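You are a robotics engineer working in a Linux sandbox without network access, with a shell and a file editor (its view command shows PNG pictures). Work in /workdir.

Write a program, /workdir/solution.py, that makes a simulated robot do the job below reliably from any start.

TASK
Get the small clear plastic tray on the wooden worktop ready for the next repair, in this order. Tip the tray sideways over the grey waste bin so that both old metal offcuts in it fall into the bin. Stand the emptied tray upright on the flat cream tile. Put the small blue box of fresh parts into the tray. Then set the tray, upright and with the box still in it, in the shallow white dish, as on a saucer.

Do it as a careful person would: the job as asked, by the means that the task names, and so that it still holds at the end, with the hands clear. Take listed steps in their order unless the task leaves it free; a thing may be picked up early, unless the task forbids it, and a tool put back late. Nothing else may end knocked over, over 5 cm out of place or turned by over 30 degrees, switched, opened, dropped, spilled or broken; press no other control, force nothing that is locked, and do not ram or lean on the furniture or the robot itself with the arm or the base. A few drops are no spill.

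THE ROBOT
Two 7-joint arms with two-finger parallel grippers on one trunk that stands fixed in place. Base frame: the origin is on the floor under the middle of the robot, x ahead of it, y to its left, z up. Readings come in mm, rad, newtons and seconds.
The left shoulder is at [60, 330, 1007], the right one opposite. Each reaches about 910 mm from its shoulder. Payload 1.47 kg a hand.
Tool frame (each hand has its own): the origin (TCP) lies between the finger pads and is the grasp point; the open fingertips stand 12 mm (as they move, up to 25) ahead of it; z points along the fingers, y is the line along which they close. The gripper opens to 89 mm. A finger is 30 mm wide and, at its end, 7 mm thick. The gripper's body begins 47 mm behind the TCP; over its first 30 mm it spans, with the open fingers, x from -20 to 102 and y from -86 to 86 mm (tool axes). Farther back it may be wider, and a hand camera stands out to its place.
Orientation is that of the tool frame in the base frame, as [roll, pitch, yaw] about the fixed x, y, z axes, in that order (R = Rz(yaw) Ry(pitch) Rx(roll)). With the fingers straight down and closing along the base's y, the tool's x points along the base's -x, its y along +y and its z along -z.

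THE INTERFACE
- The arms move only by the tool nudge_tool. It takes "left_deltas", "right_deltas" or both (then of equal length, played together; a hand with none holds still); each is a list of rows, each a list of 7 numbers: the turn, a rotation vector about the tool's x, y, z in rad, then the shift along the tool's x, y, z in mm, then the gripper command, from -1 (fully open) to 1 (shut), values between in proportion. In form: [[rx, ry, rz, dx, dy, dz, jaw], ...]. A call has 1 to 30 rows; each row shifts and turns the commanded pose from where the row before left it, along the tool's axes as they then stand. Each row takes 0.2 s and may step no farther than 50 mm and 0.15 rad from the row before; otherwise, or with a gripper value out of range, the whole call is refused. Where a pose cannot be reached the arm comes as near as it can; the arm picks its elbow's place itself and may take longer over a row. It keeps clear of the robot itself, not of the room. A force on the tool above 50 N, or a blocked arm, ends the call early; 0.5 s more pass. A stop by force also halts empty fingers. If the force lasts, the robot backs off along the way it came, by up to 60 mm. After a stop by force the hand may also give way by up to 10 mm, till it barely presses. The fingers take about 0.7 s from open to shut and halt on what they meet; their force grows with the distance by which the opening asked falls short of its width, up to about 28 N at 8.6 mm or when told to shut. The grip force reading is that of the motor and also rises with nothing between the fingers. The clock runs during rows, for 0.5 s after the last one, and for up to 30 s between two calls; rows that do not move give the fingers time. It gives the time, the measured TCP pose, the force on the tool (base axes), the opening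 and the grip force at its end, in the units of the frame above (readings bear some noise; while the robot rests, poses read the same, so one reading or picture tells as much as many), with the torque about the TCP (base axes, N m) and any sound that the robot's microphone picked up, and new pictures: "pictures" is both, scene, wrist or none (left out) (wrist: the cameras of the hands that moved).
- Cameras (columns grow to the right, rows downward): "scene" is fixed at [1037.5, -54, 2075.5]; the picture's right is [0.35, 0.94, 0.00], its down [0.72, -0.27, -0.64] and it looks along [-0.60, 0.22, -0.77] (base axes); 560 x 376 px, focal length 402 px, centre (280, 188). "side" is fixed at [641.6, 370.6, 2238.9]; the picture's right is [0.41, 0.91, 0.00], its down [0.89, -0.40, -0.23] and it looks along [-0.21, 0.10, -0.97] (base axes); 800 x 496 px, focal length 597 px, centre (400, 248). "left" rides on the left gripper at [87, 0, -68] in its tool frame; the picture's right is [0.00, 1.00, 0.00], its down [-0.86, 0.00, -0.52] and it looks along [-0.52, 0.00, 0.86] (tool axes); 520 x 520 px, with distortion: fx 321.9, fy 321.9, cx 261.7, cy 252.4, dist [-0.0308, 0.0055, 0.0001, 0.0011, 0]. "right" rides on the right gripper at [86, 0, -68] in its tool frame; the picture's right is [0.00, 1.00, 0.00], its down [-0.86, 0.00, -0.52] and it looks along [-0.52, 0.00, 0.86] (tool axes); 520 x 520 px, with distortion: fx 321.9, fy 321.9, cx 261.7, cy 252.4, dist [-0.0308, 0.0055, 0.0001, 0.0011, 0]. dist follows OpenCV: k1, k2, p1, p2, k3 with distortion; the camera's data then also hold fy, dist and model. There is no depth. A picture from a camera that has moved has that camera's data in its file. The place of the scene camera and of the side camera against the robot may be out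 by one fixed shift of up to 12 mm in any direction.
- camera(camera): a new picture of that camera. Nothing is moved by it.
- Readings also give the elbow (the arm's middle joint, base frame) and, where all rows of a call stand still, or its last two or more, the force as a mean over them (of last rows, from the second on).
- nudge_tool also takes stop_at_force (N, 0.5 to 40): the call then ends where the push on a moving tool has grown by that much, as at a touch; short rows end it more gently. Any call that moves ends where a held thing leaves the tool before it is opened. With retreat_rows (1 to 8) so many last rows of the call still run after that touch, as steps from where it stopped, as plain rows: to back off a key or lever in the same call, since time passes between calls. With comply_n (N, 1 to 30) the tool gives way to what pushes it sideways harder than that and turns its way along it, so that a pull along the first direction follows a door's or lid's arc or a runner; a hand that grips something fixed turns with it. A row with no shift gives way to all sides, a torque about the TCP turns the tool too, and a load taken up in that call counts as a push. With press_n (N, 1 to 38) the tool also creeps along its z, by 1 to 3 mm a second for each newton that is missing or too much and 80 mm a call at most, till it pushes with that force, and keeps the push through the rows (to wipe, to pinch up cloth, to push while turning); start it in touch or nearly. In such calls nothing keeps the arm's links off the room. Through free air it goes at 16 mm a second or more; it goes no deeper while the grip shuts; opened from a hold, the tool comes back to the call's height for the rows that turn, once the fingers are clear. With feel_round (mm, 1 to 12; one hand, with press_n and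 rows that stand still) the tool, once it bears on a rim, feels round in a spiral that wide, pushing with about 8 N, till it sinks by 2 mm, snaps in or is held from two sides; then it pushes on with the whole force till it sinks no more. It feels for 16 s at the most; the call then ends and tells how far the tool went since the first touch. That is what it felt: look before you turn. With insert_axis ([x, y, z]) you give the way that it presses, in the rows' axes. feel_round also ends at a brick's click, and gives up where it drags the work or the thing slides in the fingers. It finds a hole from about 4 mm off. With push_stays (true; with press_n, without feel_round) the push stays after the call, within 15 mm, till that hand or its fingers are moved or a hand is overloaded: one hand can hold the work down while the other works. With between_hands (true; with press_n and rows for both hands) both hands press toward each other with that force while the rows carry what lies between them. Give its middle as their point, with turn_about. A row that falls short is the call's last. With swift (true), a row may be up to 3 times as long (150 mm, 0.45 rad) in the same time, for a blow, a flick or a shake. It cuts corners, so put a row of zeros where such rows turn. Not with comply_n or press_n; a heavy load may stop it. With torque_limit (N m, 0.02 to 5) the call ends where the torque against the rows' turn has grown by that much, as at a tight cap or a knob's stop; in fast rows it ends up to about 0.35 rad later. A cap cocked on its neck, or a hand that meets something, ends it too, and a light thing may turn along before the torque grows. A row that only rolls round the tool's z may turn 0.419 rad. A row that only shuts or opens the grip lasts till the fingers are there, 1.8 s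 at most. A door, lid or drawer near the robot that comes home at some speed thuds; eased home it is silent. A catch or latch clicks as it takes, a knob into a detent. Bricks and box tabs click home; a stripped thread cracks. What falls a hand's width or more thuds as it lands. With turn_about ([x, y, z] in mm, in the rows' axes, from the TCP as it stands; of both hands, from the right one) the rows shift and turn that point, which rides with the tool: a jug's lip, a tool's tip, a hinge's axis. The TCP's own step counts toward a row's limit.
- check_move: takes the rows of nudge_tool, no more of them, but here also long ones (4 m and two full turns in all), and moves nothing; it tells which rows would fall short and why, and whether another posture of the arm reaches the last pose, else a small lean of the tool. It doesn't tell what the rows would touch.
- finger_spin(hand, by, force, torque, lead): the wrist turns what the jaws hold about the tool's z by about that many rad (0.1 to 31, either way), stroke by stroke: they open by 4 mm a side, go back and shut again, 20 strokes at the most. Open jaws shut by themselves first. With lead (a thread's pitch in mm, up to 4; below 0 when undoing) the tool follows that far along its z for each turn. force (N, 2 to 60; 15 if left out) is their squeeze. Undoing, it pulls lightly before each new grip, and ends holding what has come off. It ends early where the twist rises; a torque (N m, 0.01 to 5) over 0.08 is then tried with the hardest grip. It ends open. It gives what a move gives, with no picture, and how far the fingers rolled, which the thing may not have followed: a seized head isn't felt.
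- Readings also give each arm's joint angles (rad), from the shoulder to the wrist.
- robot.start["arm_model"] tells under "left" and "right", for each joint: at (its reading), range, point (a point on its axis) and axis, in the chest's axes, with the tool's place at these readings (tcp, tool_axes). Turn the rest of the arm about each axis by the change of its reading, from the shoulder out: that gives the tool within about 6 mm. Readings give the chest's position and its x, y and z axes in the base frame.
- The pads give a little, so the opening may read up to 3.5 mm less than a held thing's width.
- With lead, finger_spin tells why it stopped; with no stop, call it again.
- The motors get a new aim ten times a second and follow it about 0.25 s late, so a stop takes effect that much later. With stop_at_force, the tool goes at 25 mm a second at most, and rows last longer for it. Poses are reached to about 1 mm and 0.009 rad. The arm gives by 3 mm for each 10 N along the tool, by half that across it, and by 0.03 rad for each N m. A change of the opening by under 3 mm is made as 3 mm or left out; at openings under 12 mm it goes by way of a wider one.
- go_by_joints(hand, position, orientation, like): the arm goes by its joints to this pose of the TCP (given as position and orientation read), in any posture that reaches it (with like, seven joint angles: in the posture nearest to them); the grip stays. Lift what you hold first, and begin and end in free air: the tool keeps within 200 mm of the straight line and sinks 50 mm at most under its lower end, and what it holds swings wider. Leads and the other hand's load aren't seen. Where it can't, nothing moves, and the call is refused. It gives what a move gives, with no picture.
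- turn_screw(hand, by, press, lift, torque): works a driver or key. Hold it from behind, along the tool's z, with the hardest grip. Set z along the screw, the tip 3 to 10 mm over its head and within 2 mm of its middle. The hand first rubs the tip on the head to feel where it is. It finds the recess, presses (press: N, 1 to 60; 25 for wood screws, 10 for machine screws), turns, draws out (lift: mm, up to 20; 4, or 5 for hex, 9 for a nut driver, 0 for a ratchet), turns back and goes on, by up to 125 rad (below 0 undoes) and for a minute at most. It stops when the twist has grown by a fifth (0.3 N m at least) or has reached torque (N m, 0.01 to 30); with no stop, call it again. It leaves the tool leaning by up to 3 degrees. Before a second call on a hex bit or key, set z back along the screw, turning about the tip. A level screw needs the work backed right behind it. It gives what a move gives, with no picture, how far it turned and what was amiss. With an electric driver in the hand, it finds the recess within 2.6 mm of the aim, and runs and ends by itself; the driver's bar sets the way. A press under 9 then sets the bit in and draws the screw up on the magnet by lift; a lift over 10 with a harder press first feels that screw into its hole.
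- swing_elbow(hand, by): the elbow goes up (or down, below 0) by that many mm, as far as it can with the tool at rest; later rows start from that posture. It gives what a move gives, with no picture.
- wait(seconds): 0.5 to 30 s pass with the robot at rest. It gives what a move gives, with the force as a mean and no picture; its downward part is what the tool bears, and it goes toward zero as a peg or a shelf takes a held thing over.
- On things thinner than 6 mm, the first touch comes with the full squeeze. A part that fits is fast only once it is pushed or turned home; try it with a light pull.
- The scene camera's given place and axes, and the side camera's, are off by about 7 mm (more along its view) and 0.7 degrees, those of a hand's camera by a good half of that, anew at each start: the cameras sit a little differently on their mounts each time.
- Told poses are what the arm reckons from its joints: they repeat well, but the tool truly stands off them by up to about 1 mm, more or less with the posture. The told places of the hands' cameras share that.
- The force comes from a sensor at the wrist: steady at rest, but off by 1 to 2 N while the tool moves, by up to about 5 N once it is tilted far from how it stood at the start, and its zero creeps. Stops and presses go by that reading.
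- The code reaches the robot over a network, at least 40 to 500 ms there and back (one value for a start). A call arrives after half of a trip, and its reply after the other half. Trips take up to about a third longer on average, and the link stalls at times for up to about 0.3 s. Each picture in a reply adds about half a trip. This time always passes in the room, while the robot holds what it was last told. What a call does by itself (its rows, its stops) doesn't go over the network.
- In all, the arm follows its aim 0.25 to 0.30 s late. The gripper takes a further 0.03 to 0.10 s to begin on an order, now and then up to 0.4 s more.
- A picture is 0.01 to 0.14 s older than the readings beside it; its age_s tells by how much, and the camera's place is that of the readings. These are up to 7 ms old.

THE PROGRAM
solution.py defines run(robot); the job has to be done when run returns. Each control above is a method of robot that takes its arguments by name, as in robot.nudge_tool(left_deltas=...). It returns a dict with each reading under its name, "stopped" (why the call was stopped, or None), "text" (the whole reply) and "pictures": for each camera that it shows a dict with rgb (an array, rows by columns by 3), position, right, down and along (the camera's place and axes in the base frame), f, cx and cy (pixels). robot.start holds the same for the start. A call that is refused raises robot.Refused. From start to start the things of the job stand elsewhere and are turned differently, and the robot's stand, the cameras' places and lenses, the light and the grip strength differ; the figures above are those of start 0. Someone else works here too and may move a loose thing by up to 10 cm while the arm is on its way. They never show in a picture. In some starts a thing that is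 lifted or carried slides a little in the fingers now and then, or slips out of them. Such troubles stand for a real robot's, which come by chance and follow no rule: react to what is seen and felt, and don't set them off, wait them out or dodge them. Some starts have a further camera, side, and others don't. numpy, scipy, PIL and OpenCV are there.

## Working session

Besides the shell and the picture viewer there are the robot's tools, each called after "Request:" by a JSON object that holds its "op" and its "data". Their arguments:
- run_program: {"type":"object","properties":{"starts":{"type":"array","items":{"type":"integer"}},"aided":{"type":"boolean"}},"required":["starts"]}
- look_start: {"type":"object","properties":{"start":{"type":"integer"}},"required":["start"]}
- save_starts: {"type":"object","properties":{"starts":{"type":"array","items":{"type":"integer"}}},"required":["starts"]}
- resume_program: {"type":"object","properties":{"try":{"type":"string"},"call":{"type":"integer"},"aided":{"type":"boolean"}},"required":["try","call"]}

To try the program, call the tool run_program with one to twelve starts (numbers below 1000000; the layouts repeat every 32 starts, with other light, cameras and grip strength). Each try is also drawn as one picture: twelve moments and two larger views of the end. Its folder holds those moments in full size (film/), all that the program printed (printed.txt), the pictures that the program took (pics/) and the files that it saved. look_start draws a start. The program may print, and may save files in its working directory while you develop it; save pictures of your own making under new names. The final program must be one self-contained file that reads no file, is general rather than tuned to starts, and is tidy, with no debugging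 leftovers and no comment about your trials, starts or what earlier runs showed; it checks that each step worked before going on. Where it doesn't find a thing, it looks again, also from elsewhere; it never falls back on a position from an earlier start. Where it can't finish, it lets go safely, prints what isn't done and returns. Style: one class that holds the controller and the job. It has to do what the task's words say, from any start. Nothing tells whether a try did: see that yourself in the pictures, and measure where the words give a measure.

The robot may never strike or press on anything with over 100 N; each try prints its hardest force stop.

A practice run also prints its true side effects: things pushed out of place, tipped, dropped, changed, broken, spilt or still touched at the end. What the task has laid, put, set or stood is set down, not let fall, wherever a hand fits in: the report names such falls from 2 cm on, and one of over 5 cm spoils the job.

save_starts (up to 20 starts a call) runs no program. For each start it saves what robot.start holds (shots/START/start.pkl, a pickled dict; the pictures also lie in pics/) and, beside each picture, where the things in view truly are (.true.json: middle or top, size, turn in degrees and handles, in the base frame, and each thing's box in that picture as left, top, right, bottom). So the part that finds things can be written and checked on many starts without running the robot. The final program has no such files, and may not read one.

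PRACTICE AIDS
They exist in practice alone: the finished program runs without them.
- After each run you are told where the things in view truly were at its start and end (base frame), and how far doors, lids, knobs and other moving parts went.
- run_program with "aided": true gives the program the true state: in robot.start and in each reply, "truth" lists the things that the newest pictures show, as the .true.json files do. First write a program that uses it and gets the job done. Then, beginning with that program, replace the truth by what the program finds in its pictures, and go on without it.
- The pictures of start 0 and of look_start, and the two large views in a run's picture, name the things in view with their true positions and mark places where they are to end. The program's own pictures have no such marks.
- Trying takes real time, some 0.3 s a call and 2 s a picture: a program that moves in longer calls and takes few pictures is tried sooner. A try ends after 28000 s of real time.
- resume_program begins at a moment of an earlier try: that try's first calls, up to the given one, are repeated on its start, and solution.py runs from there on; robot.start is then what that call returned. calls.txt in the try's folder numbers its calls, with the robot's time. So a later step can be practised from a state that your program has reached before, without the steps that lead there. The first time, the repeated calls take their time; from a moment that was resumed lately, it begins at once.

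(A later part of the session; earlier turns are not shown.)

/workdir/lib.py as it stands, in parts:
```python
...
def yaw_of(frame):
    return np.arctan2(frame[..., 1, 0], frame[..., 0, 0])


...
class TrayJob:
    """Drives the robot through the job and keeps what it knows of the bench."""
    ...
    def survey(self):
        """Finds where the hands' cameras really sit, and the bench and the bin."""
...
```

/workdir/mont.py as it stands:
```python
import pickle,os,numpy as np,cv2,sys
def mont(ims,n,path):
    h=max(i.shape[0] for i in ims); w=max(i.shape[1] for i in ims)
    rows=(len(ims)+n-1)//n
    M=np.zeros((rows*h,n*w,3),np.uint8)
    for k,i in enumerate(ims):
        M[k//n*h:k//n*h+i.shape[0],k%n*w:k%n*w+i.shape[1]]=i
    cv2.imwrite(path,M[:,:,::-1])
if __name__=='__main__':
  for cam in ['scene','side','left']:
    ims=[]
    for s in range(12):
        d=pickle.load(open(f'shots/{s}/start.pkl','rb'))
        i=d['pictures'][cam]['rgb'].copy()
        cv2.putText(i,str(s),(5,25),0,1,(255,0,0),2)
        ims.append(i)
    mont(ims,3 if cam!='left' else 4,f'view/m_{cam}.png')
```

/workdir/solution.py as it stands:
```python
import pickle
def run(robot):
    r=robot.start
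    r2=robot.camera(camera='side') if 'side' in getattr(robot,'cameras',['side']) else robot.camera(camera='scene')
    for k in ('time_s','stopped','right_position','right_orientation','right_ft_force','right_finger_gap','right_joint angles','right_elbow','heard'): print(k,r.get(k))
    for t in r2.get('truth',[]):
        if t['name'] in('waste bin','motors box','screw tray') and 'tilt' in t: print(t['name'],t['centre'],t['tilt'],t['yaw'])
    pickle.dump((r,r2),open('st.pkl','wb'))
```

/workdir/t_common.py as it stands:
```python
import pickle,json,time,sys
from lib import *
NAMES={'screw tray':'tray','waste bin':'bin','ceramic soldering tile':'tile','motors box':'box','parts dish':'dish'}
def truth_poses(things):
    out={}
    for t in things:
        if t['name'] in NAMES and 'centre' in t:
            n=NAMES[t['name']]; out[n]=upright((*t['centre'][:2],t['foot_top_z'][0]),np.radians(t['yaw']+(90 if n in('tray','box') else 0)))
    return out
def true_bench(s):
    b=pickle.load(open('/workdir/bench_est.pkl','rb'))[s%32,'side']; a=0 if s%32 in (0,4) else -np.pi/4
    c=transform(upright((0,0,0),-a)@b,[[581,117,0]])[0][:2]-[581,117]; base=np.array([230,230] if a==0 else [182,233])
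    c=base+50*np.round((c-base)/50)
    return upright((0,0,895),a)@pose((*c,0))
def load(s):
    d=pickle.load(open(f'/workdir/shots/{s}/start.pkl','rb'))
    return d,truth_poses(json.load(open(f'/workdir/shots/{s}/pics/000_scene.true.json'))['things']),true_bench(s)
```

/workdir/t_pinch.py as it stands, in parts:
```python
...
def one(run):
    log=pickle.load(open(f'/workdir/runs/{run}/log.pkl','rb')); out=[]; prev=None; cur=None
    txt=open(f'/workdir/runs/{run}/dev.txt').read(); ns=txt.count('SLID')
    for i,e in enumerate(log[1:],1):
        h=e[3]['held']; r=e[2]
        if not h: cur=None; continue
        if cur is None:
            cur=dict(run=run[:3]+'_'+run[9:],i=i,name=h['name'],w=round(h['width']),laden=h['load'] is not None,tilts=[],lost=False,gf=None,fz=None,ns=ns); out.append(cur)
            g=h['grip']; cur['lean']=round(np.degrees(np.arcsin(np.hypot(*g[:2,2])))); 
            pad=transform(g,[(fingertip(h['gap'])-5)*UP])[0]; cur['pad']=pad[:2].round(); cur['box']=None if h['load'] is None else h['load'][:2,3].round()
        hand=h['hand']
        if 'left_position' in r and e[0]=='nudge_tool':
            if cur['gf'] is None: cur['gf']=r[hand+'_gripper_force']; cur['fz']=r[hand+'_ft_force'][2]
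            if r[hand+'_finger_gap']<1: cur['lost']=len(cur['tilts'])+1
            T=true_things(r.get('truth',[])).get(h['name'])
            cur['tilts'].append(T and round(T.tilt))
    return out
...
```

```bash
cd /workdir && cat > peekstate.py <<'E'
import pickle
def run(robot):
    r=robot.start
    for k in ('time_s','stopped','right_position','right_orientation','right_ft_force','right_finger_gap','right_joint angles','right_elbow','heard'): print(k,r.get(k))
    pickle.dump(r,open('st.pkl','wb'))
E
cp peekstate.py solution.py
```

```text
(no output)
```

Request:
{"op": "resume_program", "data": {"try": "030_start94", "call": 22}}

```text
start 94: the program ran to its end; ended at 98 s after 0 calls; force stops 1, the hardest at 69 N; side effects: bin was pushed out of place; picture: runs/033_start94/film.png
truly, at the start (base frame, mm): screw tray middle [752.0, -114.0, 904.0], turned 16.0 degrees; waste bin middle [513.0, -21.0, 1030.0], turned 168.0 degrees; metal offcut middle [747.0, -99.0, 900.0], turned 16.0 degrees; ceramic soldering tile middle [718.0, -272.0, 901.0], turned 10.0 degrees; motors box middle [838.0, -22.0, 912.0], turned -132.0 degrees; screw tray top [752.0, -114.0, 899.0], turned 16.0 degrees; parts dish middle [876.0, -148.0, 903.0], turned 38.0 degrees; cable box middle [831.0, 173.0, 1337.0], turned -42.0 degrees
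truly, at the end (base frame, mm): screw tray middle [745.0, -96.0, 904.0], turned 15.0 degrees; waste bin middle [568.0, 15.0, 1030.0], turned 172.0 degrees; metal offcut middle [744.0, -79.0, 900.0], turned -25.0 degrees; metal offcut middle [761.0, -99.0, 900.0], turned 93.0 degrees; ceramic soldering tile middle [718.0, -272.0, 901.0], turned 10.0 degrees; motors box middle [838.0, -22.0, 912.0], turned -132.0 degrees; screw tray top [745.0, -96.0, 899.0], turned 15.0 degrees; parts dish middle [876.0, -148.0, 903.0], turned 38.0 degrees; kitchen scale tare button middle [946.0, -23.0, 914.0], slid to -0.0 (shut 0.0, open 2.0); motors drawer middle [928.0, -317.0, 997.0], slid to 0.0 (shut 0.0, open 130.0); shields drawer middle [928.0, -317.0, 922.0], slid to 0.0 (shut 0.0, open 130.0); cameras drawer middle [928.0, -317.0, 1072.0], slid to 0.0 (shut 0.0, open 130.0); grey cupboard drawer middle [687.0, -13.0, 780.0], slid to 0.0 (shut 0.0, open 475.0); kitchen scale middle [968.0, 77.0, 904.0], turned -45.0 degrees; picks drawer middle [1016.0, -405.0, 997.0], slid to 0.0 (shut 0.0, open 130.0); tested drawer middle [1016.0, -405.0, 922.0], slid to 0.0 (shut 0.0, open 130.0)
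truly, parts that move: cameras drawer slides from 0 (shut) to 130 (open) mm: 0 at the start, 0 to 0 on the way, 0 at the end; motors drawer slides from 0 (shut) to 130 (open) mm: 0 at the start, 0 to 0 on the way, 0 at the end; shields drawer slides from 0 (shut) to 130 (open) mm: 0 at the start, 0 to 0 on the way, 0 at the end; kitchen scale tare button slides from 0 (shut) to 2 (open) mm: -0 at the start, -0 to -0 on the way, -0 at the end; grey cupboard drawer slides from 0 (shut) to 475 (open) mm: 0 at the start, 0 to 0 on the way, 0 at the end; picks drawer slides from 0 (shut) to 130 (open) mm: 0 at the start, 0 to 0 on the way, 0 at the end; tested drawer slides from 0 (shut) to 130 (open) mm: 0 at the start, 0 to 0 on the way, 0 at the end; boards drawer slides from 0 (shut) to 130 (open) mm: 0 at the start, 0 to 0 on the way, 0 at the end
time_s 97.9
stopped None
right_position [778.0, -134.1, 985.1]
right_orientation [-3.133, -0.472, 1.068]
right_ft_force [-0.2, -0.1, -0.6]
right_finger_gap 17.2
right_joint angles [-0.218, 0.939, 0.812, 0.939, -0.307, 1.115, -0.749]
right_elbow [320.0, -349.1, 1151.0]
heard None
```

```bash
cd /workdir && python - <<'E'
import cv2,numpy as np
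from mont import mont
ims=[cv2.imread(f'runs/030_start94/film/{n}.png')[:,:,::-1] for n in ('00_0s','01_12s','02_57s','03_96s')]
print(ims[0].shape); mont(ims,2,'view/m.png')
E
```

```text
(400, 640, 3)
```

View /workdir/view/m.png

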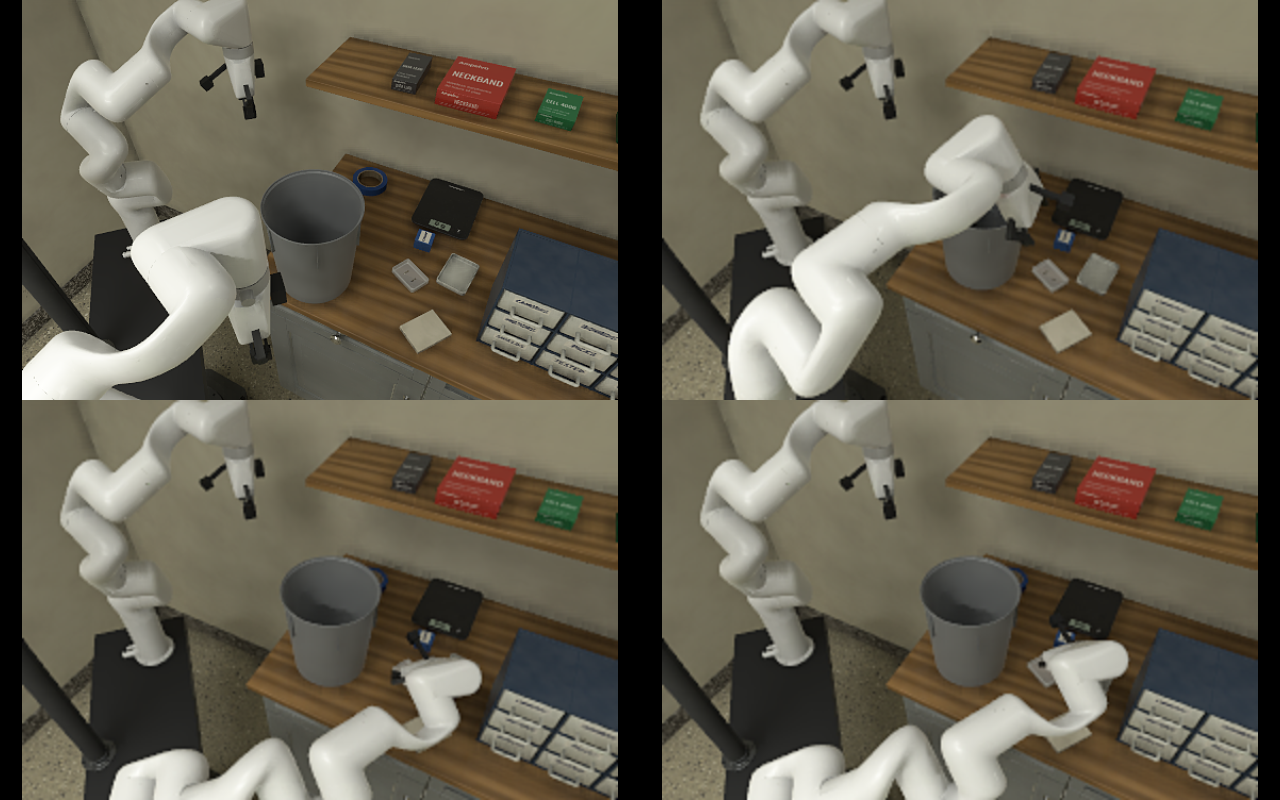

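```bash
cd /workdir && cat > t_first.py <<'E'
import sys,pickle,json,cv2,numpy as np
from lib import *
np.set_printoptions(precision=2,suppress=True,linewidth=170)
log=pickle.load(open('runs/031_start94/log.pkl','rb')); st=dict(log[0][2]); 
pics={}
for c in st['pictures']:
    p=dict(st['pictures'][c]); j=json.load(open(f'runs/030_start94/pics/000_{c}.json'))
    im=cv2.imread(f'runs/030_start94/pics/000_{c}.png')[:,:,::-1].copy()
    print(c,np.abs(im.astype(int)-p['rgb']).mean(),np.array(j['position'])-p['position'])
    p['rgb']=im; pics[c]=p
st['pictures']=pics
class R: start=st; Refused=RuntimeError
j=TrayJob(R()); j.survey(); print('bin',j.things['bin'][:3,3],'bench',j.bench[:3,3],np.degrees(yaw_of(j.bench)))
print('aided bin',log[1][3]['things']['bin'][:3,3])
for e in log[1:7]: print(e[0],e[1].get('like') and np.array(e[1]['like']),e[2].get('right_joint angles'),e[2].get('right_position'),e[2].get('stopped'))
E
python t_first.py; cp peekstate.py solution.py
```

```text
scene 0.0 [0. 0. 0.]
right 0.0 [0. 0. 0.]
left 0.0 [0. 0. 0.]
side 0.0 [0. 0. 0.]
bin [513.62 -20.9  895.  ] bench [334.14   0.61 895.  ] -45.36717650363747
aided bin [513.62 -20.9  895.  ]
nudge_tool None [0.911, -0.656, -0.449, 1.737, -0.295, 1.993, -2.721] [327.4, -329.7, 1230.1] None
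go_by_joints [ 0.68 -0.43 -0.22  1.6  -0.3   1.83 -1.75] [0.682, -0.429, -0.223, 1.602, -0.304, 1.829, -1.745] [389.8, -273.1, 1265.2] None
go_by_joints [ 0.45 -0.21  0.01  1.47 -0.31  1.66 -0.78] [0.438, -0.209, 0.012, 1.475, -0.305, 1.658, -0.777] [469.2, -216.4, 1268.1] None
go_by_joints [ 0.21  0.02  0.23  1.34 -0.32  1.5   0.2 ] [0.386, 0.021, 0.058, 1.335, -0.311, 1.497, 0.197] [558.8, -174.5, 1244.0] None
go_by_joints [-0.02  0.24  0.46  1.21 -0.32  1.33  1.17] [-0.031, 0.244, 0.476, 1.206, -0.326, 1.33, 1.173] [647.9, -162.4, 1211.5] None
camera None None None None
```

Request:
{"op": "resume_program", "data": {"try": "030_start94", "call": 3}}

```text
start 94: the program ran to its end; ended at 7 s after 0 calls; force stops 0; side effects: none; picture: runs/034_start94/film.png
truly, at the start (base frame, mm): screw tray middle [752.0, -114.0, 904.0], turned 16.0 degrees; waste bin middle [513.0, -21.0, 1030.0], turned 168.0 degrees; metal offcut middle [747.0, -99.0, 900.0], turned 16.0 degrees; ceramic soldering tile middle [718.0, -272.0, 901.0], turned 10.0 degrees; motors box middle [838.0, -22.0, 912.0], turned -132.0 degrees; screw tray top [752.0, -114.0, 899.0], turned 16.0 degrees; parts dish middle [876.0, -148.0, 903.0], turned 38.0 degrees; cable box middle [831.0, 173.0, 1337.0], turned -42.0 degrees
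truly, at the end (base frame, mm): screw tray middle [752.0, -114.0, 904.0], turned 16.0 degrees; waste bin middle [513.0, -21.0, 1030.0], turned 168.0 degrees; metal offcut middle [747.0, -99.0, 900.0], turned 16.0 degrees; ceramic soldering tile middle [718.0, -272.0, 901.0], turned 10.0 degrees; motors box middle [838.0, -22.0, 912.0], turned -132.0 degrees; screw tray top [752.0, -114.0, 899.0], turned 16.0 degrees; parts dish middle [876.0, -148.0, 903.0], turned 38.0 degrees; cable box middle [831.0, 173.0, 1337.0], turned -42.0 degrees
time_s 7.2
stopped None
right_position [470.0, -216.2, 1268.6]
right_orientation [2.771, 0.047, 1.153]
right_ft_force [-0.6, 0.1, 0.3]
right_finger_gap 88.9
right_joint angles [0.459, -0.206, -0.005, 1.471, -0.312, 1.66, -0.77]
right_elbow [52.0, -334.1, 1305.0]
heard None
```

Request:
{"op": "resume_program", "data": {"try": "030_start94", "call": 4}}

```text
start 94: the program ran to its end; ended at 10 s after 0 calls; force stops 0; side effects: none; picture: runs/035_start94/film.png
truly, at the start (base frame, mm): screw tray middle [752.0, -114.0, 904.0], turned 16.0 degrees; waste bin middle [513.0, -21.0, 1030.0], turned 168.0 degrees; metal offcut middle [747.0, -99.0, 900.0], turned 16.0 degrees; ceramic soldering tile middle [718.0, -272.0, 901.0], turned 10.0 degrees; motors box middle [838.0, -22.0, 912.0], turned -132.0 degrees; screw tray top [752.0, -114.0, 899.0], turned 16.0 degrees; parts dish middle [876.0, -148.0, 903.0], turned 38.0 degrees; cable box middle [831.0, 173.0, 1337.0], turned -42.0 degrees
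truly, at the end (base frame, mm): screw tray middle [752.0, -114.0, 904.0], turned 16.0 degrees; waste bin middle [513.0, -21.0, 1030.0], turned 168.0 degrees; metal offcut middle [747.0, -99.0, 900.0], turned 16.0 degrees; metal offcut middle [756.0, -128.0, 900.0], turned 16.0 degrees; ceramic soldering tile middle [718.0, -272.0, 901.0], turned 10.0 degrees; motors box middle [838.0, -22.0, 912.0], turned -132.0 degrees; screw tray top [752.0, -114.0, 899.0], turned 16.0 degrees; parts dish middle [876.0, -148.0, 903.0], turned 38.0 degrees; cameras drawer middle [928.0, -317.0, 1072.0], slid to 0.0 (shut 0.0, open 130.0); cable box middle [831.0, 173.0, 1337.0], turned -42.0 degrees
truly, parts that move: cameras drawer slides from 0 (shut) to 130 (open) mm: 0 at the start, 0 to 0 on the way, 0 at the end
time_s 9.4
stopped None
right_position [558.9, -175.2, 1244.7]
right_orientation [2.888, -0.341, 0.269]
right_ft_force [-0.5, 0.4, 0.2]
right_finger_gap 88.9
right_joint angles [0.405, 0.019, 0.037, 1.333, -0.307, 1.497, 0.192]
right_elbow [113.0, -305.1, 1299.0]
heard None
```

Request:
{"op": "resume_program", "data": {"try": "030_start94", "call": 5}}

```text
start 94: the program ran to its end; ended at 12 s after 0 calls; force stops 0; side effects: none; picture: runs/036_start94/film.png
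truly, at the start (base frame, mm): screw tray middle [752.0, -114.0, 904.0], turned 16.0 degrees; waste bin middle [513.0, -21.0, 1030.0], turned 168.0 degrees; metal offcut middle [747.0, -99.0, 900.0], turned 16.0 degrees; ceramic soldering tile middle [718.0, -272.0, 901.0], turned 10.0 degrees; motors box middle [838.0, -22.0, 912.0], turned -132.0 degrees; screw tray top [752.0, -114.0, 899.0], turned 16.0 degrees; parts dish middle [876.0, -148.0, 903.0], turned 38.0 degrees; cable box middle [831.0, 173.0, 1337.0], turned -42.0 degrees
truly, at the end (base frame, mm): screw tray middle [752.0, -114.0, 904.0], turned 16.0 degrees; waste bin middle [594.0, -4.0, 1030.0], turned 168.0 degrees; metal offcut middle [747.0, -99.0, 900.0], turned 16.0 degrees; metal offcut middle [756.0, -128.0, 900.0], turned 16.0 degrees; ceramic soldering tile middle [718.0, -272.0, 901.0], turned 10.0 degrees; motors box middle [838.0, -22.0, 912.0], turned -132.0 degrees; screw tray top [752.0, -114.0, 899.0], turned 16.0 degrees; parts dish middle [876.0, -148.0, 903.0], turned 38.0 degrees; cameras drawer middle [928.0, -317.0, 1072.0], slid to 0.0 (shut 0.0, open 130.0); motors drawer middle [928.0, -317.0, 997.0], slid to 0.0 (shut 0.0, open 130.0); earphone box middle [940.0, 64.0, 1342.0], turned -45.0 degrees; cable box middle [831.0, 173.0, 1337.0], turned -42.0 degrees; shields drawer middle [928.0, -317.0, 922.0], slid to 0.0 (shut 0.0, open 130.0); kitchen scale tare button middle [946.0, -23.0, 914.0], slid to -0.0 (shut 0.0, open 2.0)
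truly, parts that move: cameras drawer slides from 0 (shut) to 130 (open) mm: 0 at the start, 0 to 0 on the way, 0 at the end; motors drawer slides from 0 (shut) to 130 (open) mm: 0 at the start, 0 to 0 on the way, 0 at the end; shields drawer slides from 0 (shut) to 130 (open) mm: 0 at the start, 0 to 0 on the way, 0 at the end; kitchen scale tare button slides from 0 (shut) to 2 (open) mm: -0 at the start, -0 to -0 on the way, -0 at the end
time_s 11.5
stopped None
right_position [648.1, -161.7, 1211.0]
right_orientation [-2.863, -0.348, -0.793]
right_ft_force [-0.4, -0.3, 0.1]
right_finger_gap 88.9
right_joint angles [-0.019, 0.244, 0.463, 1.204, -0.325, 1.33, 1.169]
right_elbow [177.0, -309.1, 1280.0]
heard None
```

```bash
cd /workdir && grep -H "MOVED" runs/0*/dev.txt | sed 's/runs\///; s/\/dev.txt//' | grep -vE "^02[2-6]_|^028" | cut -c1-150 | head -60; ls runs/*/dev.txt | wc -l; cat src/30_see.py | sed -n 1,221p
```

```text
012_start1:[93] MOVED box [764.0, -278.0, 911.0] y75 -> [946.0, -190.0, 987.0] y135
012_start1:[101] MOVED box [946.0, -190.0, 987.0] y135 -> [763.0, -278.0, 974.0] y75
012_start2:[53] MOVED box [627.0, -139.0, 895.0] y-117 -> [982.0, -225.0, 987.0] y135
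012_start2:[61] MOVED box [982.0, -225.0, 987.0] y135 -> [627.0, -139.0, 895.0] y-117
012_start4:[120] MOVED tray [739.0, 431.0, 899.0] y42 -> [697.0, 393.0, 1039.0] y42
012_start4:[120] MOVED box [747.8, 437.3, 903.0] y-138 -> [706.0, 399.0, 1043.0] y-138
012_start4:[120] MOVED dish [739.0, 431.0, 895.0] y-138 -> [697.0, 393.0, 1035.0] y-138
012_start5:[97] MOVED tray [863.0, -193.0, 899.0] y-25 -> [798.0, -163.0, 1028.0] y-25
012_start5:[97] MOVED box [872.6, -196.0, 903.0] y-25 -> [807.0, -165.0, 1032.0] y-25
012_start5:[97] MOVED dish [863.0, -193.0, 895.0] y-25 -> [797.0, -163.0, 1024.0] y-25
012_start8:[67] MOVED box [691.9, -327.1, 911.0] y135 -> [946.0, -261.0, 987.0] y135
013_start10:[102] MOVED box [835.1, -77.3, 903.0] y120 -> [833.0, -73.0, 903.0] y121
013_start12:[101] MOVED box [885.3, -132.3, 903.0] y138 -> [884.0, -127.0, 903.0] y139
013_start13:[54] MOVED box [731.0, 58.0, 895.0] y-54 -> [757.0, 119.0, 895.0] y-51
013_start9:[103] MOVED tray [886.0, -95.0, 899.0] y2 -> [813.0, -99.0, 1027.0] y2
013_start9:[103] MOVED box [896.0, -94.2, 903.0] y2 -> [824.0, -98.0, 1031.0] y3
013_start9:[103] MOVED dish [886.0, -95.0, 895.0] y-178 -> [813.0, -100.0, 1023.0] y-178
015_start21:[40] MOVED dish [808.0, -115.0, 895.0] y132 -> [805.0, -105.0, 895.0] y144 pick_up
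015_start21:[42] MOVED dish [805.0, -105.0, 895.0] y144 -> [804.0, -105.0, 958.0] y143 pick_up
015_start21:[44] MOVED dish [804.0, -105.0, 958.0] y143 -> [780.0, -142.0, 973.0] y163 set_down
015_start21:[46] MOVED dish [780.0, -143.0, 973.0] y163 -> [676.0, -62.0, 895.0] y-167 set_down
015_start21:[115] MOVED dish [676.0, -62.0, 895.0] y-167 -> [684.0, -85.0, 895.0] y170 pick_up
015_start26:[44] MOVED box [699.0, 1.0, 895.0] y24 -> [640.0, 0.0, 895.0] y22 pick_up
015_start27:[195] MOVED box [682.0, -88.0, 899.0] y49 -> [683.0, -88.0, 962.0] y49 pick_up
015_start27:[197] MOVED box [683.0, -88.0, 962.0] y49 -> [684.0, -145.0, 994.0] y49 set_down
015_start27:[199] MOVED box [685.0, -146.0, 994.0] y49 -> [674.0, -161.0, 984.0] y50 set_down
015_start27:[201] MOVED box [674.0, -161.0, 984.0] y50 -> [683.0, -237.0, 953.0] y50 set_down
015_start27:[204] MOVED box [682.0, -239.0, 953.0] y50 -> [683.0, -238.0, 930.0] y50 set_down
015_start27:[205] MOVED box [683.0, -238.0, 930.0] y50 -> [683.0, -238.0, 911.0] y49 set_down
017_start15:[93] MOVED box [742.0, 143.0, 895.0] y16 -> [738.0, 151.0, 895.0] y4 pick_up
017_start34:[80] MOVED box [627.0, -139.0, 895.0] y-117 -> [690.0, -194.0, 895.0] y-116 pick_up
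017_start34:[81] MOVED box [690.0, -194.0, 895.0] y-116 -> [699.0, -201.0, 895.0] y-116 pick_up
018_start32:[106] MOVED tile [717.0, 443.0, 895.0] y22 -> [724.0, 435.0, 895.0] y18 set_down
018_start32:[106] MOVED dish [741.0, 572.0, 895.0] y70 -> [751.0, 578.0, 895.0] y72 set_down
018_start32:[108] MOVED dish [751.0, 578.0, 895.0] y71 -> [760.0, 582.0, 895.0] y71 set_down
018_start40:[50] MOVED box [904.0, -167.0, 895.0] y120 -> [914.0, -177.0, 895.0] y143 pick_up
021_start51:[41] MOVED box [704.0, -28.0, 895.0] y47 -> [675.0, 24.0, 895.0] y51 pick_up
021_start53:[42] MOVED box [774.0, 2.0, 895.0] y-129 -> [736.0, 42.0, 895.0] y-129 pick_up
021_start53:[43] MOVED box [736.0, 42.0, 895.0] y-129 -> [729.0, 49.0, 895.0] y-129 pick_up
021_start53:[44] MOVED box [729.0, 49.0, 895.0] y-129 -> [723.0, 55.0, 895.0] y-129 after
027_start72:[49] MOVED box [904.0, -167.0, 895.0] y120 -> [913.0, -180.0, 895.0] y139 pick_up
124


# ---------------------------------------------------------------------------------- pictures

def make_view(picture):
    """A picture as maps of tint (0 on wood, lower toward blue) and log brightness, with its camera."""
    rgb = cv2.GaussianBlur(np.asarray(picture["rgb"], np.float32), (0, 0), 0.8) + 6
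    warmth, light = np.log(rgb[..., 0] / rgb[..., 2]), np.log(rgb.mean(2))
    wooden = (warmth > 0.5) & (warmth < 1.1) & (light > 3.5)
    for _ in range(3):
        wood = np.median(warmth[wooden]) if wooden.sum() > 500 else 0.65
        wooden = (np.abs(warmth - wood) < 0.15) & (light > 3.5)
    wood_light = np.median(light[wooden]) if wooden.sum() > 500 else np.median(light)
    return SimpleNamespace(camera=camera_pose(picture), focal=np.array([picture["f"], picture.get("fy", picture["f"])]),
                           centre=np.array([picture["cx"], picture["cy"]]) - 0.5,
                           dist=picture.get("dist", np.zeros(5)), blockers=[], bench=None, tray_only=False,
                           maps=np.dstack([warmth - wood, light - wood_light]).astype(np.float32))


def project(view, points):
    """The pixels at which the view shows these points."""
    local = transform(inverse(view.camera), points)
    depth = np.maximum(local[..., 2], 1e-3)
    x, y = np.clip(local[..., 0] / depth, -2, 2), np.clip(local[..., 1] / depth, -2, 2)
    k1, k2, p1, p2, k3 = view.dist
    square = x * x + y * y
    gain = 1 + square * (k1 + square * (k2 + square * k3))
    bent = np.stack([x * gain + 2 * p1 * x * y + p2 * (square + 2 * x * x),
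                     y * gain + 2 * p2 * x * y + p1 * (square + 2 * y * y)], -1)
    return (bent * view.focal + view.centre).astype(np.float32)


def sample(view, points):
    """Tint and brightness where the picture shows these points (rows by columns by 3); NaN outside it."""
    return cv2.remap(view.maps, project(view, points), None, cv2.INTER_LINEAR,
                     borderMode=cv2.BORDER_CONSTANT, borderValue=(np.nan, np.nan))


def ramp(values, zero, one):
    return np.clip((values - zero) / (one - zero), 0, 1)


def plan_view(view, frame, xs, ys, height, blockers=()):
    """The picture laid onto a level plane of the frame; NaN where it shows something else."""
    points = transform(frame, grid(xs, ys, [height])).reshape(len(xs), len(ys), 3)
    maps = sample(view, points)
    maps[hidden(blockers, view.camera[:3, 3], points)] = np.nan
    return maps[..., 0], maps[..., 1]


def correlate(evidence, pattern):
    return cv2.filter2D(np.nan_to_num(evidence).astype(np.float32), -1, pattern.astype(np.float32),
                        borderType=cv2.BORDER_CONSTANT)


def across(points, along, outward, eye):
    """Directions that cross an edge as the eye sees it, on its outward side."""
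    normals = np.cross(along, points - eye)
    return normals * (np.sign((normals * outward).sum(-1)) / length(normals))[..., None]


def outline(body, eye, spacing):
    """Points on the outline of a block as the eye sees it, and outward directions across it."""
    eye = transform(body.back, [eye])[0]
    points, normals = [np.zeros((0, 3))], [np.zeros((0, 3))]
    for axis, first, second in itertools.product(range(3), (-1, 1), (-1, 1)):
        a, b, reach = (axis + 1) % 3, (axis + 2) % 3, body.half[axis]
        if (first * eye[a] > body.half[a]) != (second * eye[b] > body.half[b]):
            middle = np.zeros(3)
            middle[[a, b]] = first * body.half[a], second * body.half[b]
            span = 2 * reach * length((middle - eye)[[a, b]]) / length(middle - eye)
            edge = middle + np.outer(np.linspace(-reach, reach, int(span / spacing) + 2)[1:-1], np.eye(3)[axis])
            points.append(edge)
            normals.append(across(edge, np.eye(3)[axis], edge, eye))
    return transform(body.frame, np.concatenate(points)), np.concatenate(normals) @ body.frame[:3, :3].T


def edges(view, points, normals, rate, blockers=(), band=0.0):
    """Edge points that a view shows, with the rule that rates the step from inside to outside.

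    The step is taken over a band of the given width that lies outside the points.
    """
    eye, band = view.camera[:3, 3], np.broadcast_to(band, len(points))[:, None]
    shown = np.ones(len(points), bool)
    for probes in (points - 2 * normals, points + (band + 2) * normals) if len(points) else ():
        shown &= ~hidden([*blockers, *view.blockers], eye, probes) & ~np.isnan(sample(view, probes[None])[0, :, 0])
    return SimpleNamespace(view=view, points=points[shown], normals=normals[shown], band=band[shown], rate=rate,
                           pixel=length(points[shown] - eye)[:, None] / view.focal[0])


def rule(tint, light):
    """Rates a step by how much warmer and brighter it goes, from -1 to 1."""
    return lambda step: np.tanh(tint * step[..., 0] + light * step[..., 1])


TO_WARMER, TO_COOLER, TO_BRIGHTER = rule(2.9, 0), rule(-2.9, 0), rule(0, 1.25)
# The way out from a pale thing on wood, from the tray on something pale, and from within a wall to its lit top.
OFF_PALE, OFF_RIM, ONTO_RIM = rule(2.5, -1), rule(7, -3), rule(0, 5)


def any_step(step):
    return np.tanh(np.hypot(step[..., 0], step[..., 1]) / 0.3)


def edge_rates(groups, motions=np.eye(4)[None], width=0.0):
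    """How well each edge point lies on a step in its picture, after each of the motions."""
    rates = [np.zeros((len(motions), 0))]
    for group in groups:
        if len(group.points):
            reach = np.maximum(1.3 * group.pixel, width)
            inner, outer = (sample(group.view, transform(motions, group.points + offset * group.normals))
                            for offset in (-reach, group.band + reach))
            rates.append(np.nan_to_num(group.rate(outer - inner)))
    return np.hstack(rates)


def fit_edges(model, guess, spans, finest=0.1):
    """The pose near the guess whose model edges fit best; where they tell nothing, it keeps to the guess.

    model(pose) gives the edges; spans tells how far to search along and about the pose's own axes.
    """
    spans = np.array(spans, float)
    steps = grid(*[np.linspace(-1, 1, 7 if np.count_nonzero(spans) < 4 else 5) if span else [0] for span in spans])
    found, shares, scale = guess, np.zeros(6), 1.0
    while scale * spans.max() > 1.5 * finest:
        tried = shares + scale * steps
        trials = guess @ pose((tried * spans)[:, :3], (tried * spans)[:, 3:])
        rates = edge_rates(model(found), trials @ inverse(found), max(0.25 * scale * spans.max(), 0.7))
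        best = (rates.sum(1) - 3 * length(tried) ** 2).argmax()
        found, shares, scale = trials[best], tried[best], scale / 2
    return found


def furniture(bench, names=FURNITURE):
    return [solid(bench, *FURNITURE[name]) for name in names]


def search_bench(views, random):
    """The bench's pose, roughly: where its wood and its blue cabinet explain the colours best."""
    eyes, rays, tints = [], [], []
    for view in views:
        rows, columns = view.maps.shape[:2]
        pixels = grid(np.linspace(8, columns - 8, 26), np.linspace(8, rows - 8, 20))
        local = np.column_stack([(pixels - view.centre) / view.focal, np.ones(len(pixels))])
        rays.append(local @ view.camera[:3, :3].T)
        eyes.append(np.tile(view.camera[:3, 3], (len(pixels), 1)))
        tints.append(sample(view, (eyes[-1] + 500 * rays[-1])[None])[0, :, 0])
    eyes, rays, tints = (np.concatenate(parts) for parts in (eyes, rays, tints))
    wood, blue = np.nan_to_num(ramp(np.abs(tints), 0.3, 0.15)), np.nan_to_num(ramp(tints, -0.75, -0.9))

    def benches(trials):
        return upright(trials * (1, 1, 0) + WORKTOP_Z * UP, trials[:, 2]) @ pose(-WORK_MIDDLE)

    def scores(trials):
        back = inverse(benches(trials))
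        start = transform(back, eyes).astype(np.float32)
        along = (rays @ np.swapaxes(back[:, :3, :3], 1, 2)).astype(np.float32)
        top, shelf, cabinet = (entry(*FURNITURE[name], start, along) for name in ("worktop", "shelf", "cabinet"))
        planks = np.minimum(top, shelf)
        return (planks < cabinet) @ (2.5 * wood - 0.5 - blue) + (cabinet < planks) @ (4 * blue - 0.3 - 0.5 * wood)

    trials = random.uniform((100, -900, -np.pi), (1000, 900, np.pi), (5000, 3))
    for spread in (80, 50, 30, 20, 12, 8):
        rated = np.concatenate([scores(part) for part in np.array_split(trials, len(trials) // 100)])
        best = trials[np.argsort(-rated)[:int(spread / 2)]]
        trials = np.concatenate([best, random.choice(best, 600) + random.normal(0, spread, (600, 3)) * (1, 1, 0.002)])
    return benches(best[:1])[0]


def fit_bench(views, guess, reach):
    """The bench's pose near the guess, by the outlines of its worktop, shelf and cabinet."""
    def model(bench):
        groups = []
        for view, name in itertools.product(views, ("worktop", "shelf", "cabinet")):
            body, = furniture(bench, [name])
            others = furniture(bench, {"worktop", *OVER_WORKTOP} - {name})
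            points, normals = outline(body, view.camera[:3, 3], 8 if name == "cabinet" else 20)
            nearby = transform(inverse(bench), points)[:, 0] < 900
            rate = TO_WARMER if name == "cabinet" else TO_COOLER
            groups.append(edges(view, points[nearby], normals[nearby], rate, others))
        return groups

    middle, spans = pose(WORK_MIDDLE), (reach, reach, 0, 0, 0, reach / 500)
    return fit_edges(lambda frame: model(frame @ inverse(middle)), guess @ middle, spans, 0.4) @ inverse(middle)


def search_bin(views, bench):
    """The bin's pose, roughly: where a dull grey cone stands on the worktop."""
    cell, score = 5, 0
    xs, ys, span = np.arange(-200, 800, cell), np.arange(-200, 700, cell), np.arange(-160, 161, cell)
    radius = np.hypot(*np.meshgrid(span, span))
    for view, share in itertools.product(views, (0, 0.5, 1)):
        tint, light = plan_view(view, bench, xs, ys, share * BIN_HEIGHT, view.blockers)
        grey = ramp(tint, -0.35, -0.5) * ramp(tint, -0.95, -0.8) * ramp(light, 0.6, 0.3)
        beyond = radius - BIN_FOOT - share * (BIN_RIM - BIN_FOOT)
        score = score + correlate(grey - 0.5 * ramp(tint, -0.35, -0.2), (beyond < 0) - 0.6 * (np.abs(beyond - 20) < 20))
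    score[(xs < 50) | (xs > 500)] = score[:, (ys < 50) | (ys > 520)] = -np.inf
    i, j = np.unravel_index(score.argmax(), score.shape)
    return bench @ pose((xs[i], ys[j], 0))


def bin_edges(view, frame):
    """The edges of the bin: its rim, its foot and its two sides."""
    angles = np.linspace(0, 2 * np.pi, 90, endpoint=False)
    ring = np.column_stack([np.cos(angles), np.sin(angles), 0 * angles])
    foot, top = frame[:3, 3] + BIN_FOOT * ring, frame[:3, 3] + BIN_RIM * ring + BIN_HEIGHT * UP
    facing = ((view.camera[:3, 3] - foot) * (ring - UP * (BIN_RIM - BIN_FOOT) / BIN_HEIGHT)).sum(1) > 0
    sides = [edges(view, np.linspace(foot[i], top[i], 25), np.tile(ring[i], (25, 1)), any_step)
             for i in np.flatnonzero(facing != np.roll(facing, 1))]
    return [edges(view, top, ring, any_step), edges(view, foot[facing], ring[facing], TO_WARMER), *sides]


def fit_bin(views, guess, reach):
    spans = (reach, reach, 0, 0, 0, 0)
    return fit_edges(lambda frame: sum((bin_edges(view, frame) for view in views), []), guess, spans, 0.4)


def find_bin_below(view, former):
    """The bin's pose by its rim, seen from close above, even if it has been moved a hand's width."""
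    tries = [fit_bin([view], shifted(former, offset), 25) for offset in grid(*[np.linspace(-90, 90, 5)] * 2, [0])]
    return max(tries, key=lambda frame: (edge_rates(bin_edges(view, frame)[:1], width=2.0) - 0.45).sum())
```

Request:
{"op": "resume_program", "data": {"try": "030_start94", "call": 9}}

```text
start 94: the program ran to its end; ended at 47 s after 0 calls; force stops 1, the hardest at 69 N; side effects: bin was pushed out of place; picture: runs/037_start94/film.png
truly, at the start (base frame, mm): screw tray middle [752.0, -114.0, 904.0], turned 16.0 degrees; waste bin middle [513.0, -21.0, 1030.0], turned 168.0 degrees; metal offcut middle [747.0, -99.0, 900.0], turned 16.0 degrees; ceramic soldering tile middle [718.0, -272.0, 901.0], turned 10.0 degrees; motors box middle [838.0, -22.0, 912.0], turned -132.0 degrees; screw tray top [752.0, -114.0, 899.0], turned 16.0 degrees; parts dish middle [876.0, -148.0, 903.0], turned 38.0 degrees; cable box middle [831.0, 173.0, 1337.0], turned -42.0 degrees
truly, at the end (base frame, mm): screw tray middle [752.0, -114.0, 904.0], turned 16.0 degrees; waste bin middle [568.0, 15.0, 1030.0], turned 172.0 degrees; metal offcut middle [747.0, -99.0, 900.0], turned 16.0 degrees; metal offcut middle [756.0, -128.0, 900.0], turned 16.0 degrees; ceramic soldering tile middle [718.0, -272.0, 901.0], turned 10.0 degrees; motors box middle [838.0, -22.0, 912.0], turned -132.0 degrees; screw tray top [752.0, -114.0, 899.0], turned 16.0 degrees; parts dish middle [876.0, -148.0, 903.0], turned 38.0 degrees; cameras drawer middle [928.0, -317.0, 1072.0], slid to 0.0 (shut 0.0, open 130.0); motors drawer middle [928.0, -317.0, 997.0], slid to 0.0 (shut 0.0, open 130.0); kitchen scale tare button middle [946.0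, -23.0, 914.0], slid to -0.0 (shut 0.0, open 2.0); earphone box middle [940.0, 64.0, 1342.0], turned -45.0 degrees; shields drawer middle [928.0, -317.0, 922.0], slid to 0.0 (shut 0.0, open 130.0); grey cupboard drawer middle [687.0, -13.0, 780.0], slid to 0.0 (shut 0.0, open 475.0); cable box middle [831.0, 173.0, 1337.0], turned -42.0 degrees; kitchen scale middle [968.0, 77.0, 904.0], turned -45.0 degrees
truly, parts that move: cameras drawer slides from 0 (shut) to 130 (open) mm: 0 at the start, 0 to 0 on the way, 0 at the end; motors drawer slides from 0 (shut) to 130 (open) mm: 0 at the start, 0 to 0 on the way, 0 at the end; shields drawer slides from 0 (shut) to 130 (open) mm: 0 at the start, 0 to 0 on the way, 0 at the end; kitchen scale tare button slides from 0 (shut) to 2 (open) mm: -0 at the start, -0 to -0 on the way, -0 at the end; grey cupboard drawer slides from 0 (shut) to 475 (open) mm: 0 at the start, 0 to 0 on the way, 0 at the end
time_s 47.3
stopped stopped (right hand): the force on the tool passed its limit at 69 N (the readings are from after the stop); the commanded pose is now the measured one
right_position [708.8, -116.0, 1128.7]
right_orientation [-2.898, -0.342, 0.572]
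right_ft_force [0.3, -0.8, -0.4]
right_finger_gap 87.1
right_joint angles [-0.065, 0.763, 0.681, 0.686, -0.15, 1.513, -0.234]
right_elbow [294.0, -312.1, 1191.0]
heard None
```

```bash
cd /workdir && sed -n 50,62p runs/030_start104/calls.txt | tr '\n' ';'; echo; ls runs/030_start104/pics/*.png | sed -n 20,27p | tr '\n' ' '; echo; grep -H "grip box" runs/0{14,15,16,17,18,21,27,31}*/dev.txt | sed 's/runs\///; s/\/dev.txt//' | awk '{ if ($5>50) print $1,$5 }' | tr '\n' ';'; echo; grep -H "grip box" runs/0{14,15,16,17,18,21,27,31}*/dev.txt | wc -l;  grep -HE "SLID box|LOST box" runs/0{13,14,15,16,17,18,21,27,31}*/dev.txt | sed 's/runs\///; s/\/dev.txt//' | cut -c1-140; cat t_calls.py
```

```text
50 89.3 s nudge_tool;51 89.4 s camera;52 93.2 s nudge_tool;53 93.3 s camera;54 95.5 s nudge_tool;55 95.6 s camera;56 97.9 s nudge_tool;57 98.0 s camera;58 99.8 s nudge_tool;59 101.4 s nudge_tool;60 103.2 s nudge_tool;61 103.3 s camera;62 108.2 s nudge_tool;
runs/030_start104/pics/064_right.png runs/030_start104/pics/067_right.png runs/030_start104/pics/069_right.png runs/030_start104/pics/071_right.png runs/030_start104/pics/076_right.png runs/030_start104/pics/084_right.png runs/030_start104/pics/086_right.png runs/030_start104/pics/088_right.png 
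017_start15:[95] 52.1;027_start72:[51] 50.4;027_start78:[50] 51.2;031_start104:[49] 63.2;
76
013_start12:[59]   SLID box [1.3 1.  3.4] in thing [-2.9  1.  -2.3] t105.4 since grip 3.4 z1076 n7
013_start12:[68]   SLID box [0.5 0.4 3.6] in thing [-2.2  0.4 -2.9] t119.1 since grip 17.1 z962 n2
015_start15:[103]   SLID box [-1.6  0.   2.3] in thing [ 0.   1.2 -2.5] t184.3 since grip 5.6 z997 n4
015_start22:[62]   SLID box [ 2.6  0.2 -1.4] in thing [0.2 0.2 3. ] t111.3 since grip 13.8 z950 n14
015_start22:[64]   SLID box [-2.4  0.5  1.7] in thing [ 0.5  0.2 -3. ] t113.6 since grip 16.1 z953 n2
017_start15:[100]   SLID box [1.5 1.1 6. ] in thing [ 2.2  5.7 -1.2] t169.6 since grip 5.2 z1017 n8
017_start18:[54]   SLID box [-22.1 -31.8  78.4] in thing [-32.1  33.1 -74.3] t105.5 since grip 4.4 z1014 n12
017_start18:[54] LOST box
from t_common import *
np.set_printoptions(suppress=True,linewidth=200)
r,a,b=sys.argv[1],int(sys.argv[2]),int(sys.argv[3])
log=pickle.load(open(f'runs/{r}/log.pkl','rb'))
for i in range(a,min(b+1,len(log))):
    c,k,rd,n=log[i]; h=k.get('hand') or k.get('camera') or ('left' if 'left_deltas' in k else 'right')
    t=[(x['name'][-4:],x['centre'],x['tilt']) for x in rd.get('truth',[]) if 'centre' in x and 'tilt' in x and x['name'] in('screw tray','parts dish','motors box')]
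    print(i,c[:5],len(k.get(h+'_deltas',[])),rd.get(h+'_position'),rd.get(h+'_finger_gap'),rd.get(h+'_gripper_force'),rd.get(h+'_ft_force'),(rd['stopped'] or '')[:50],t)
```

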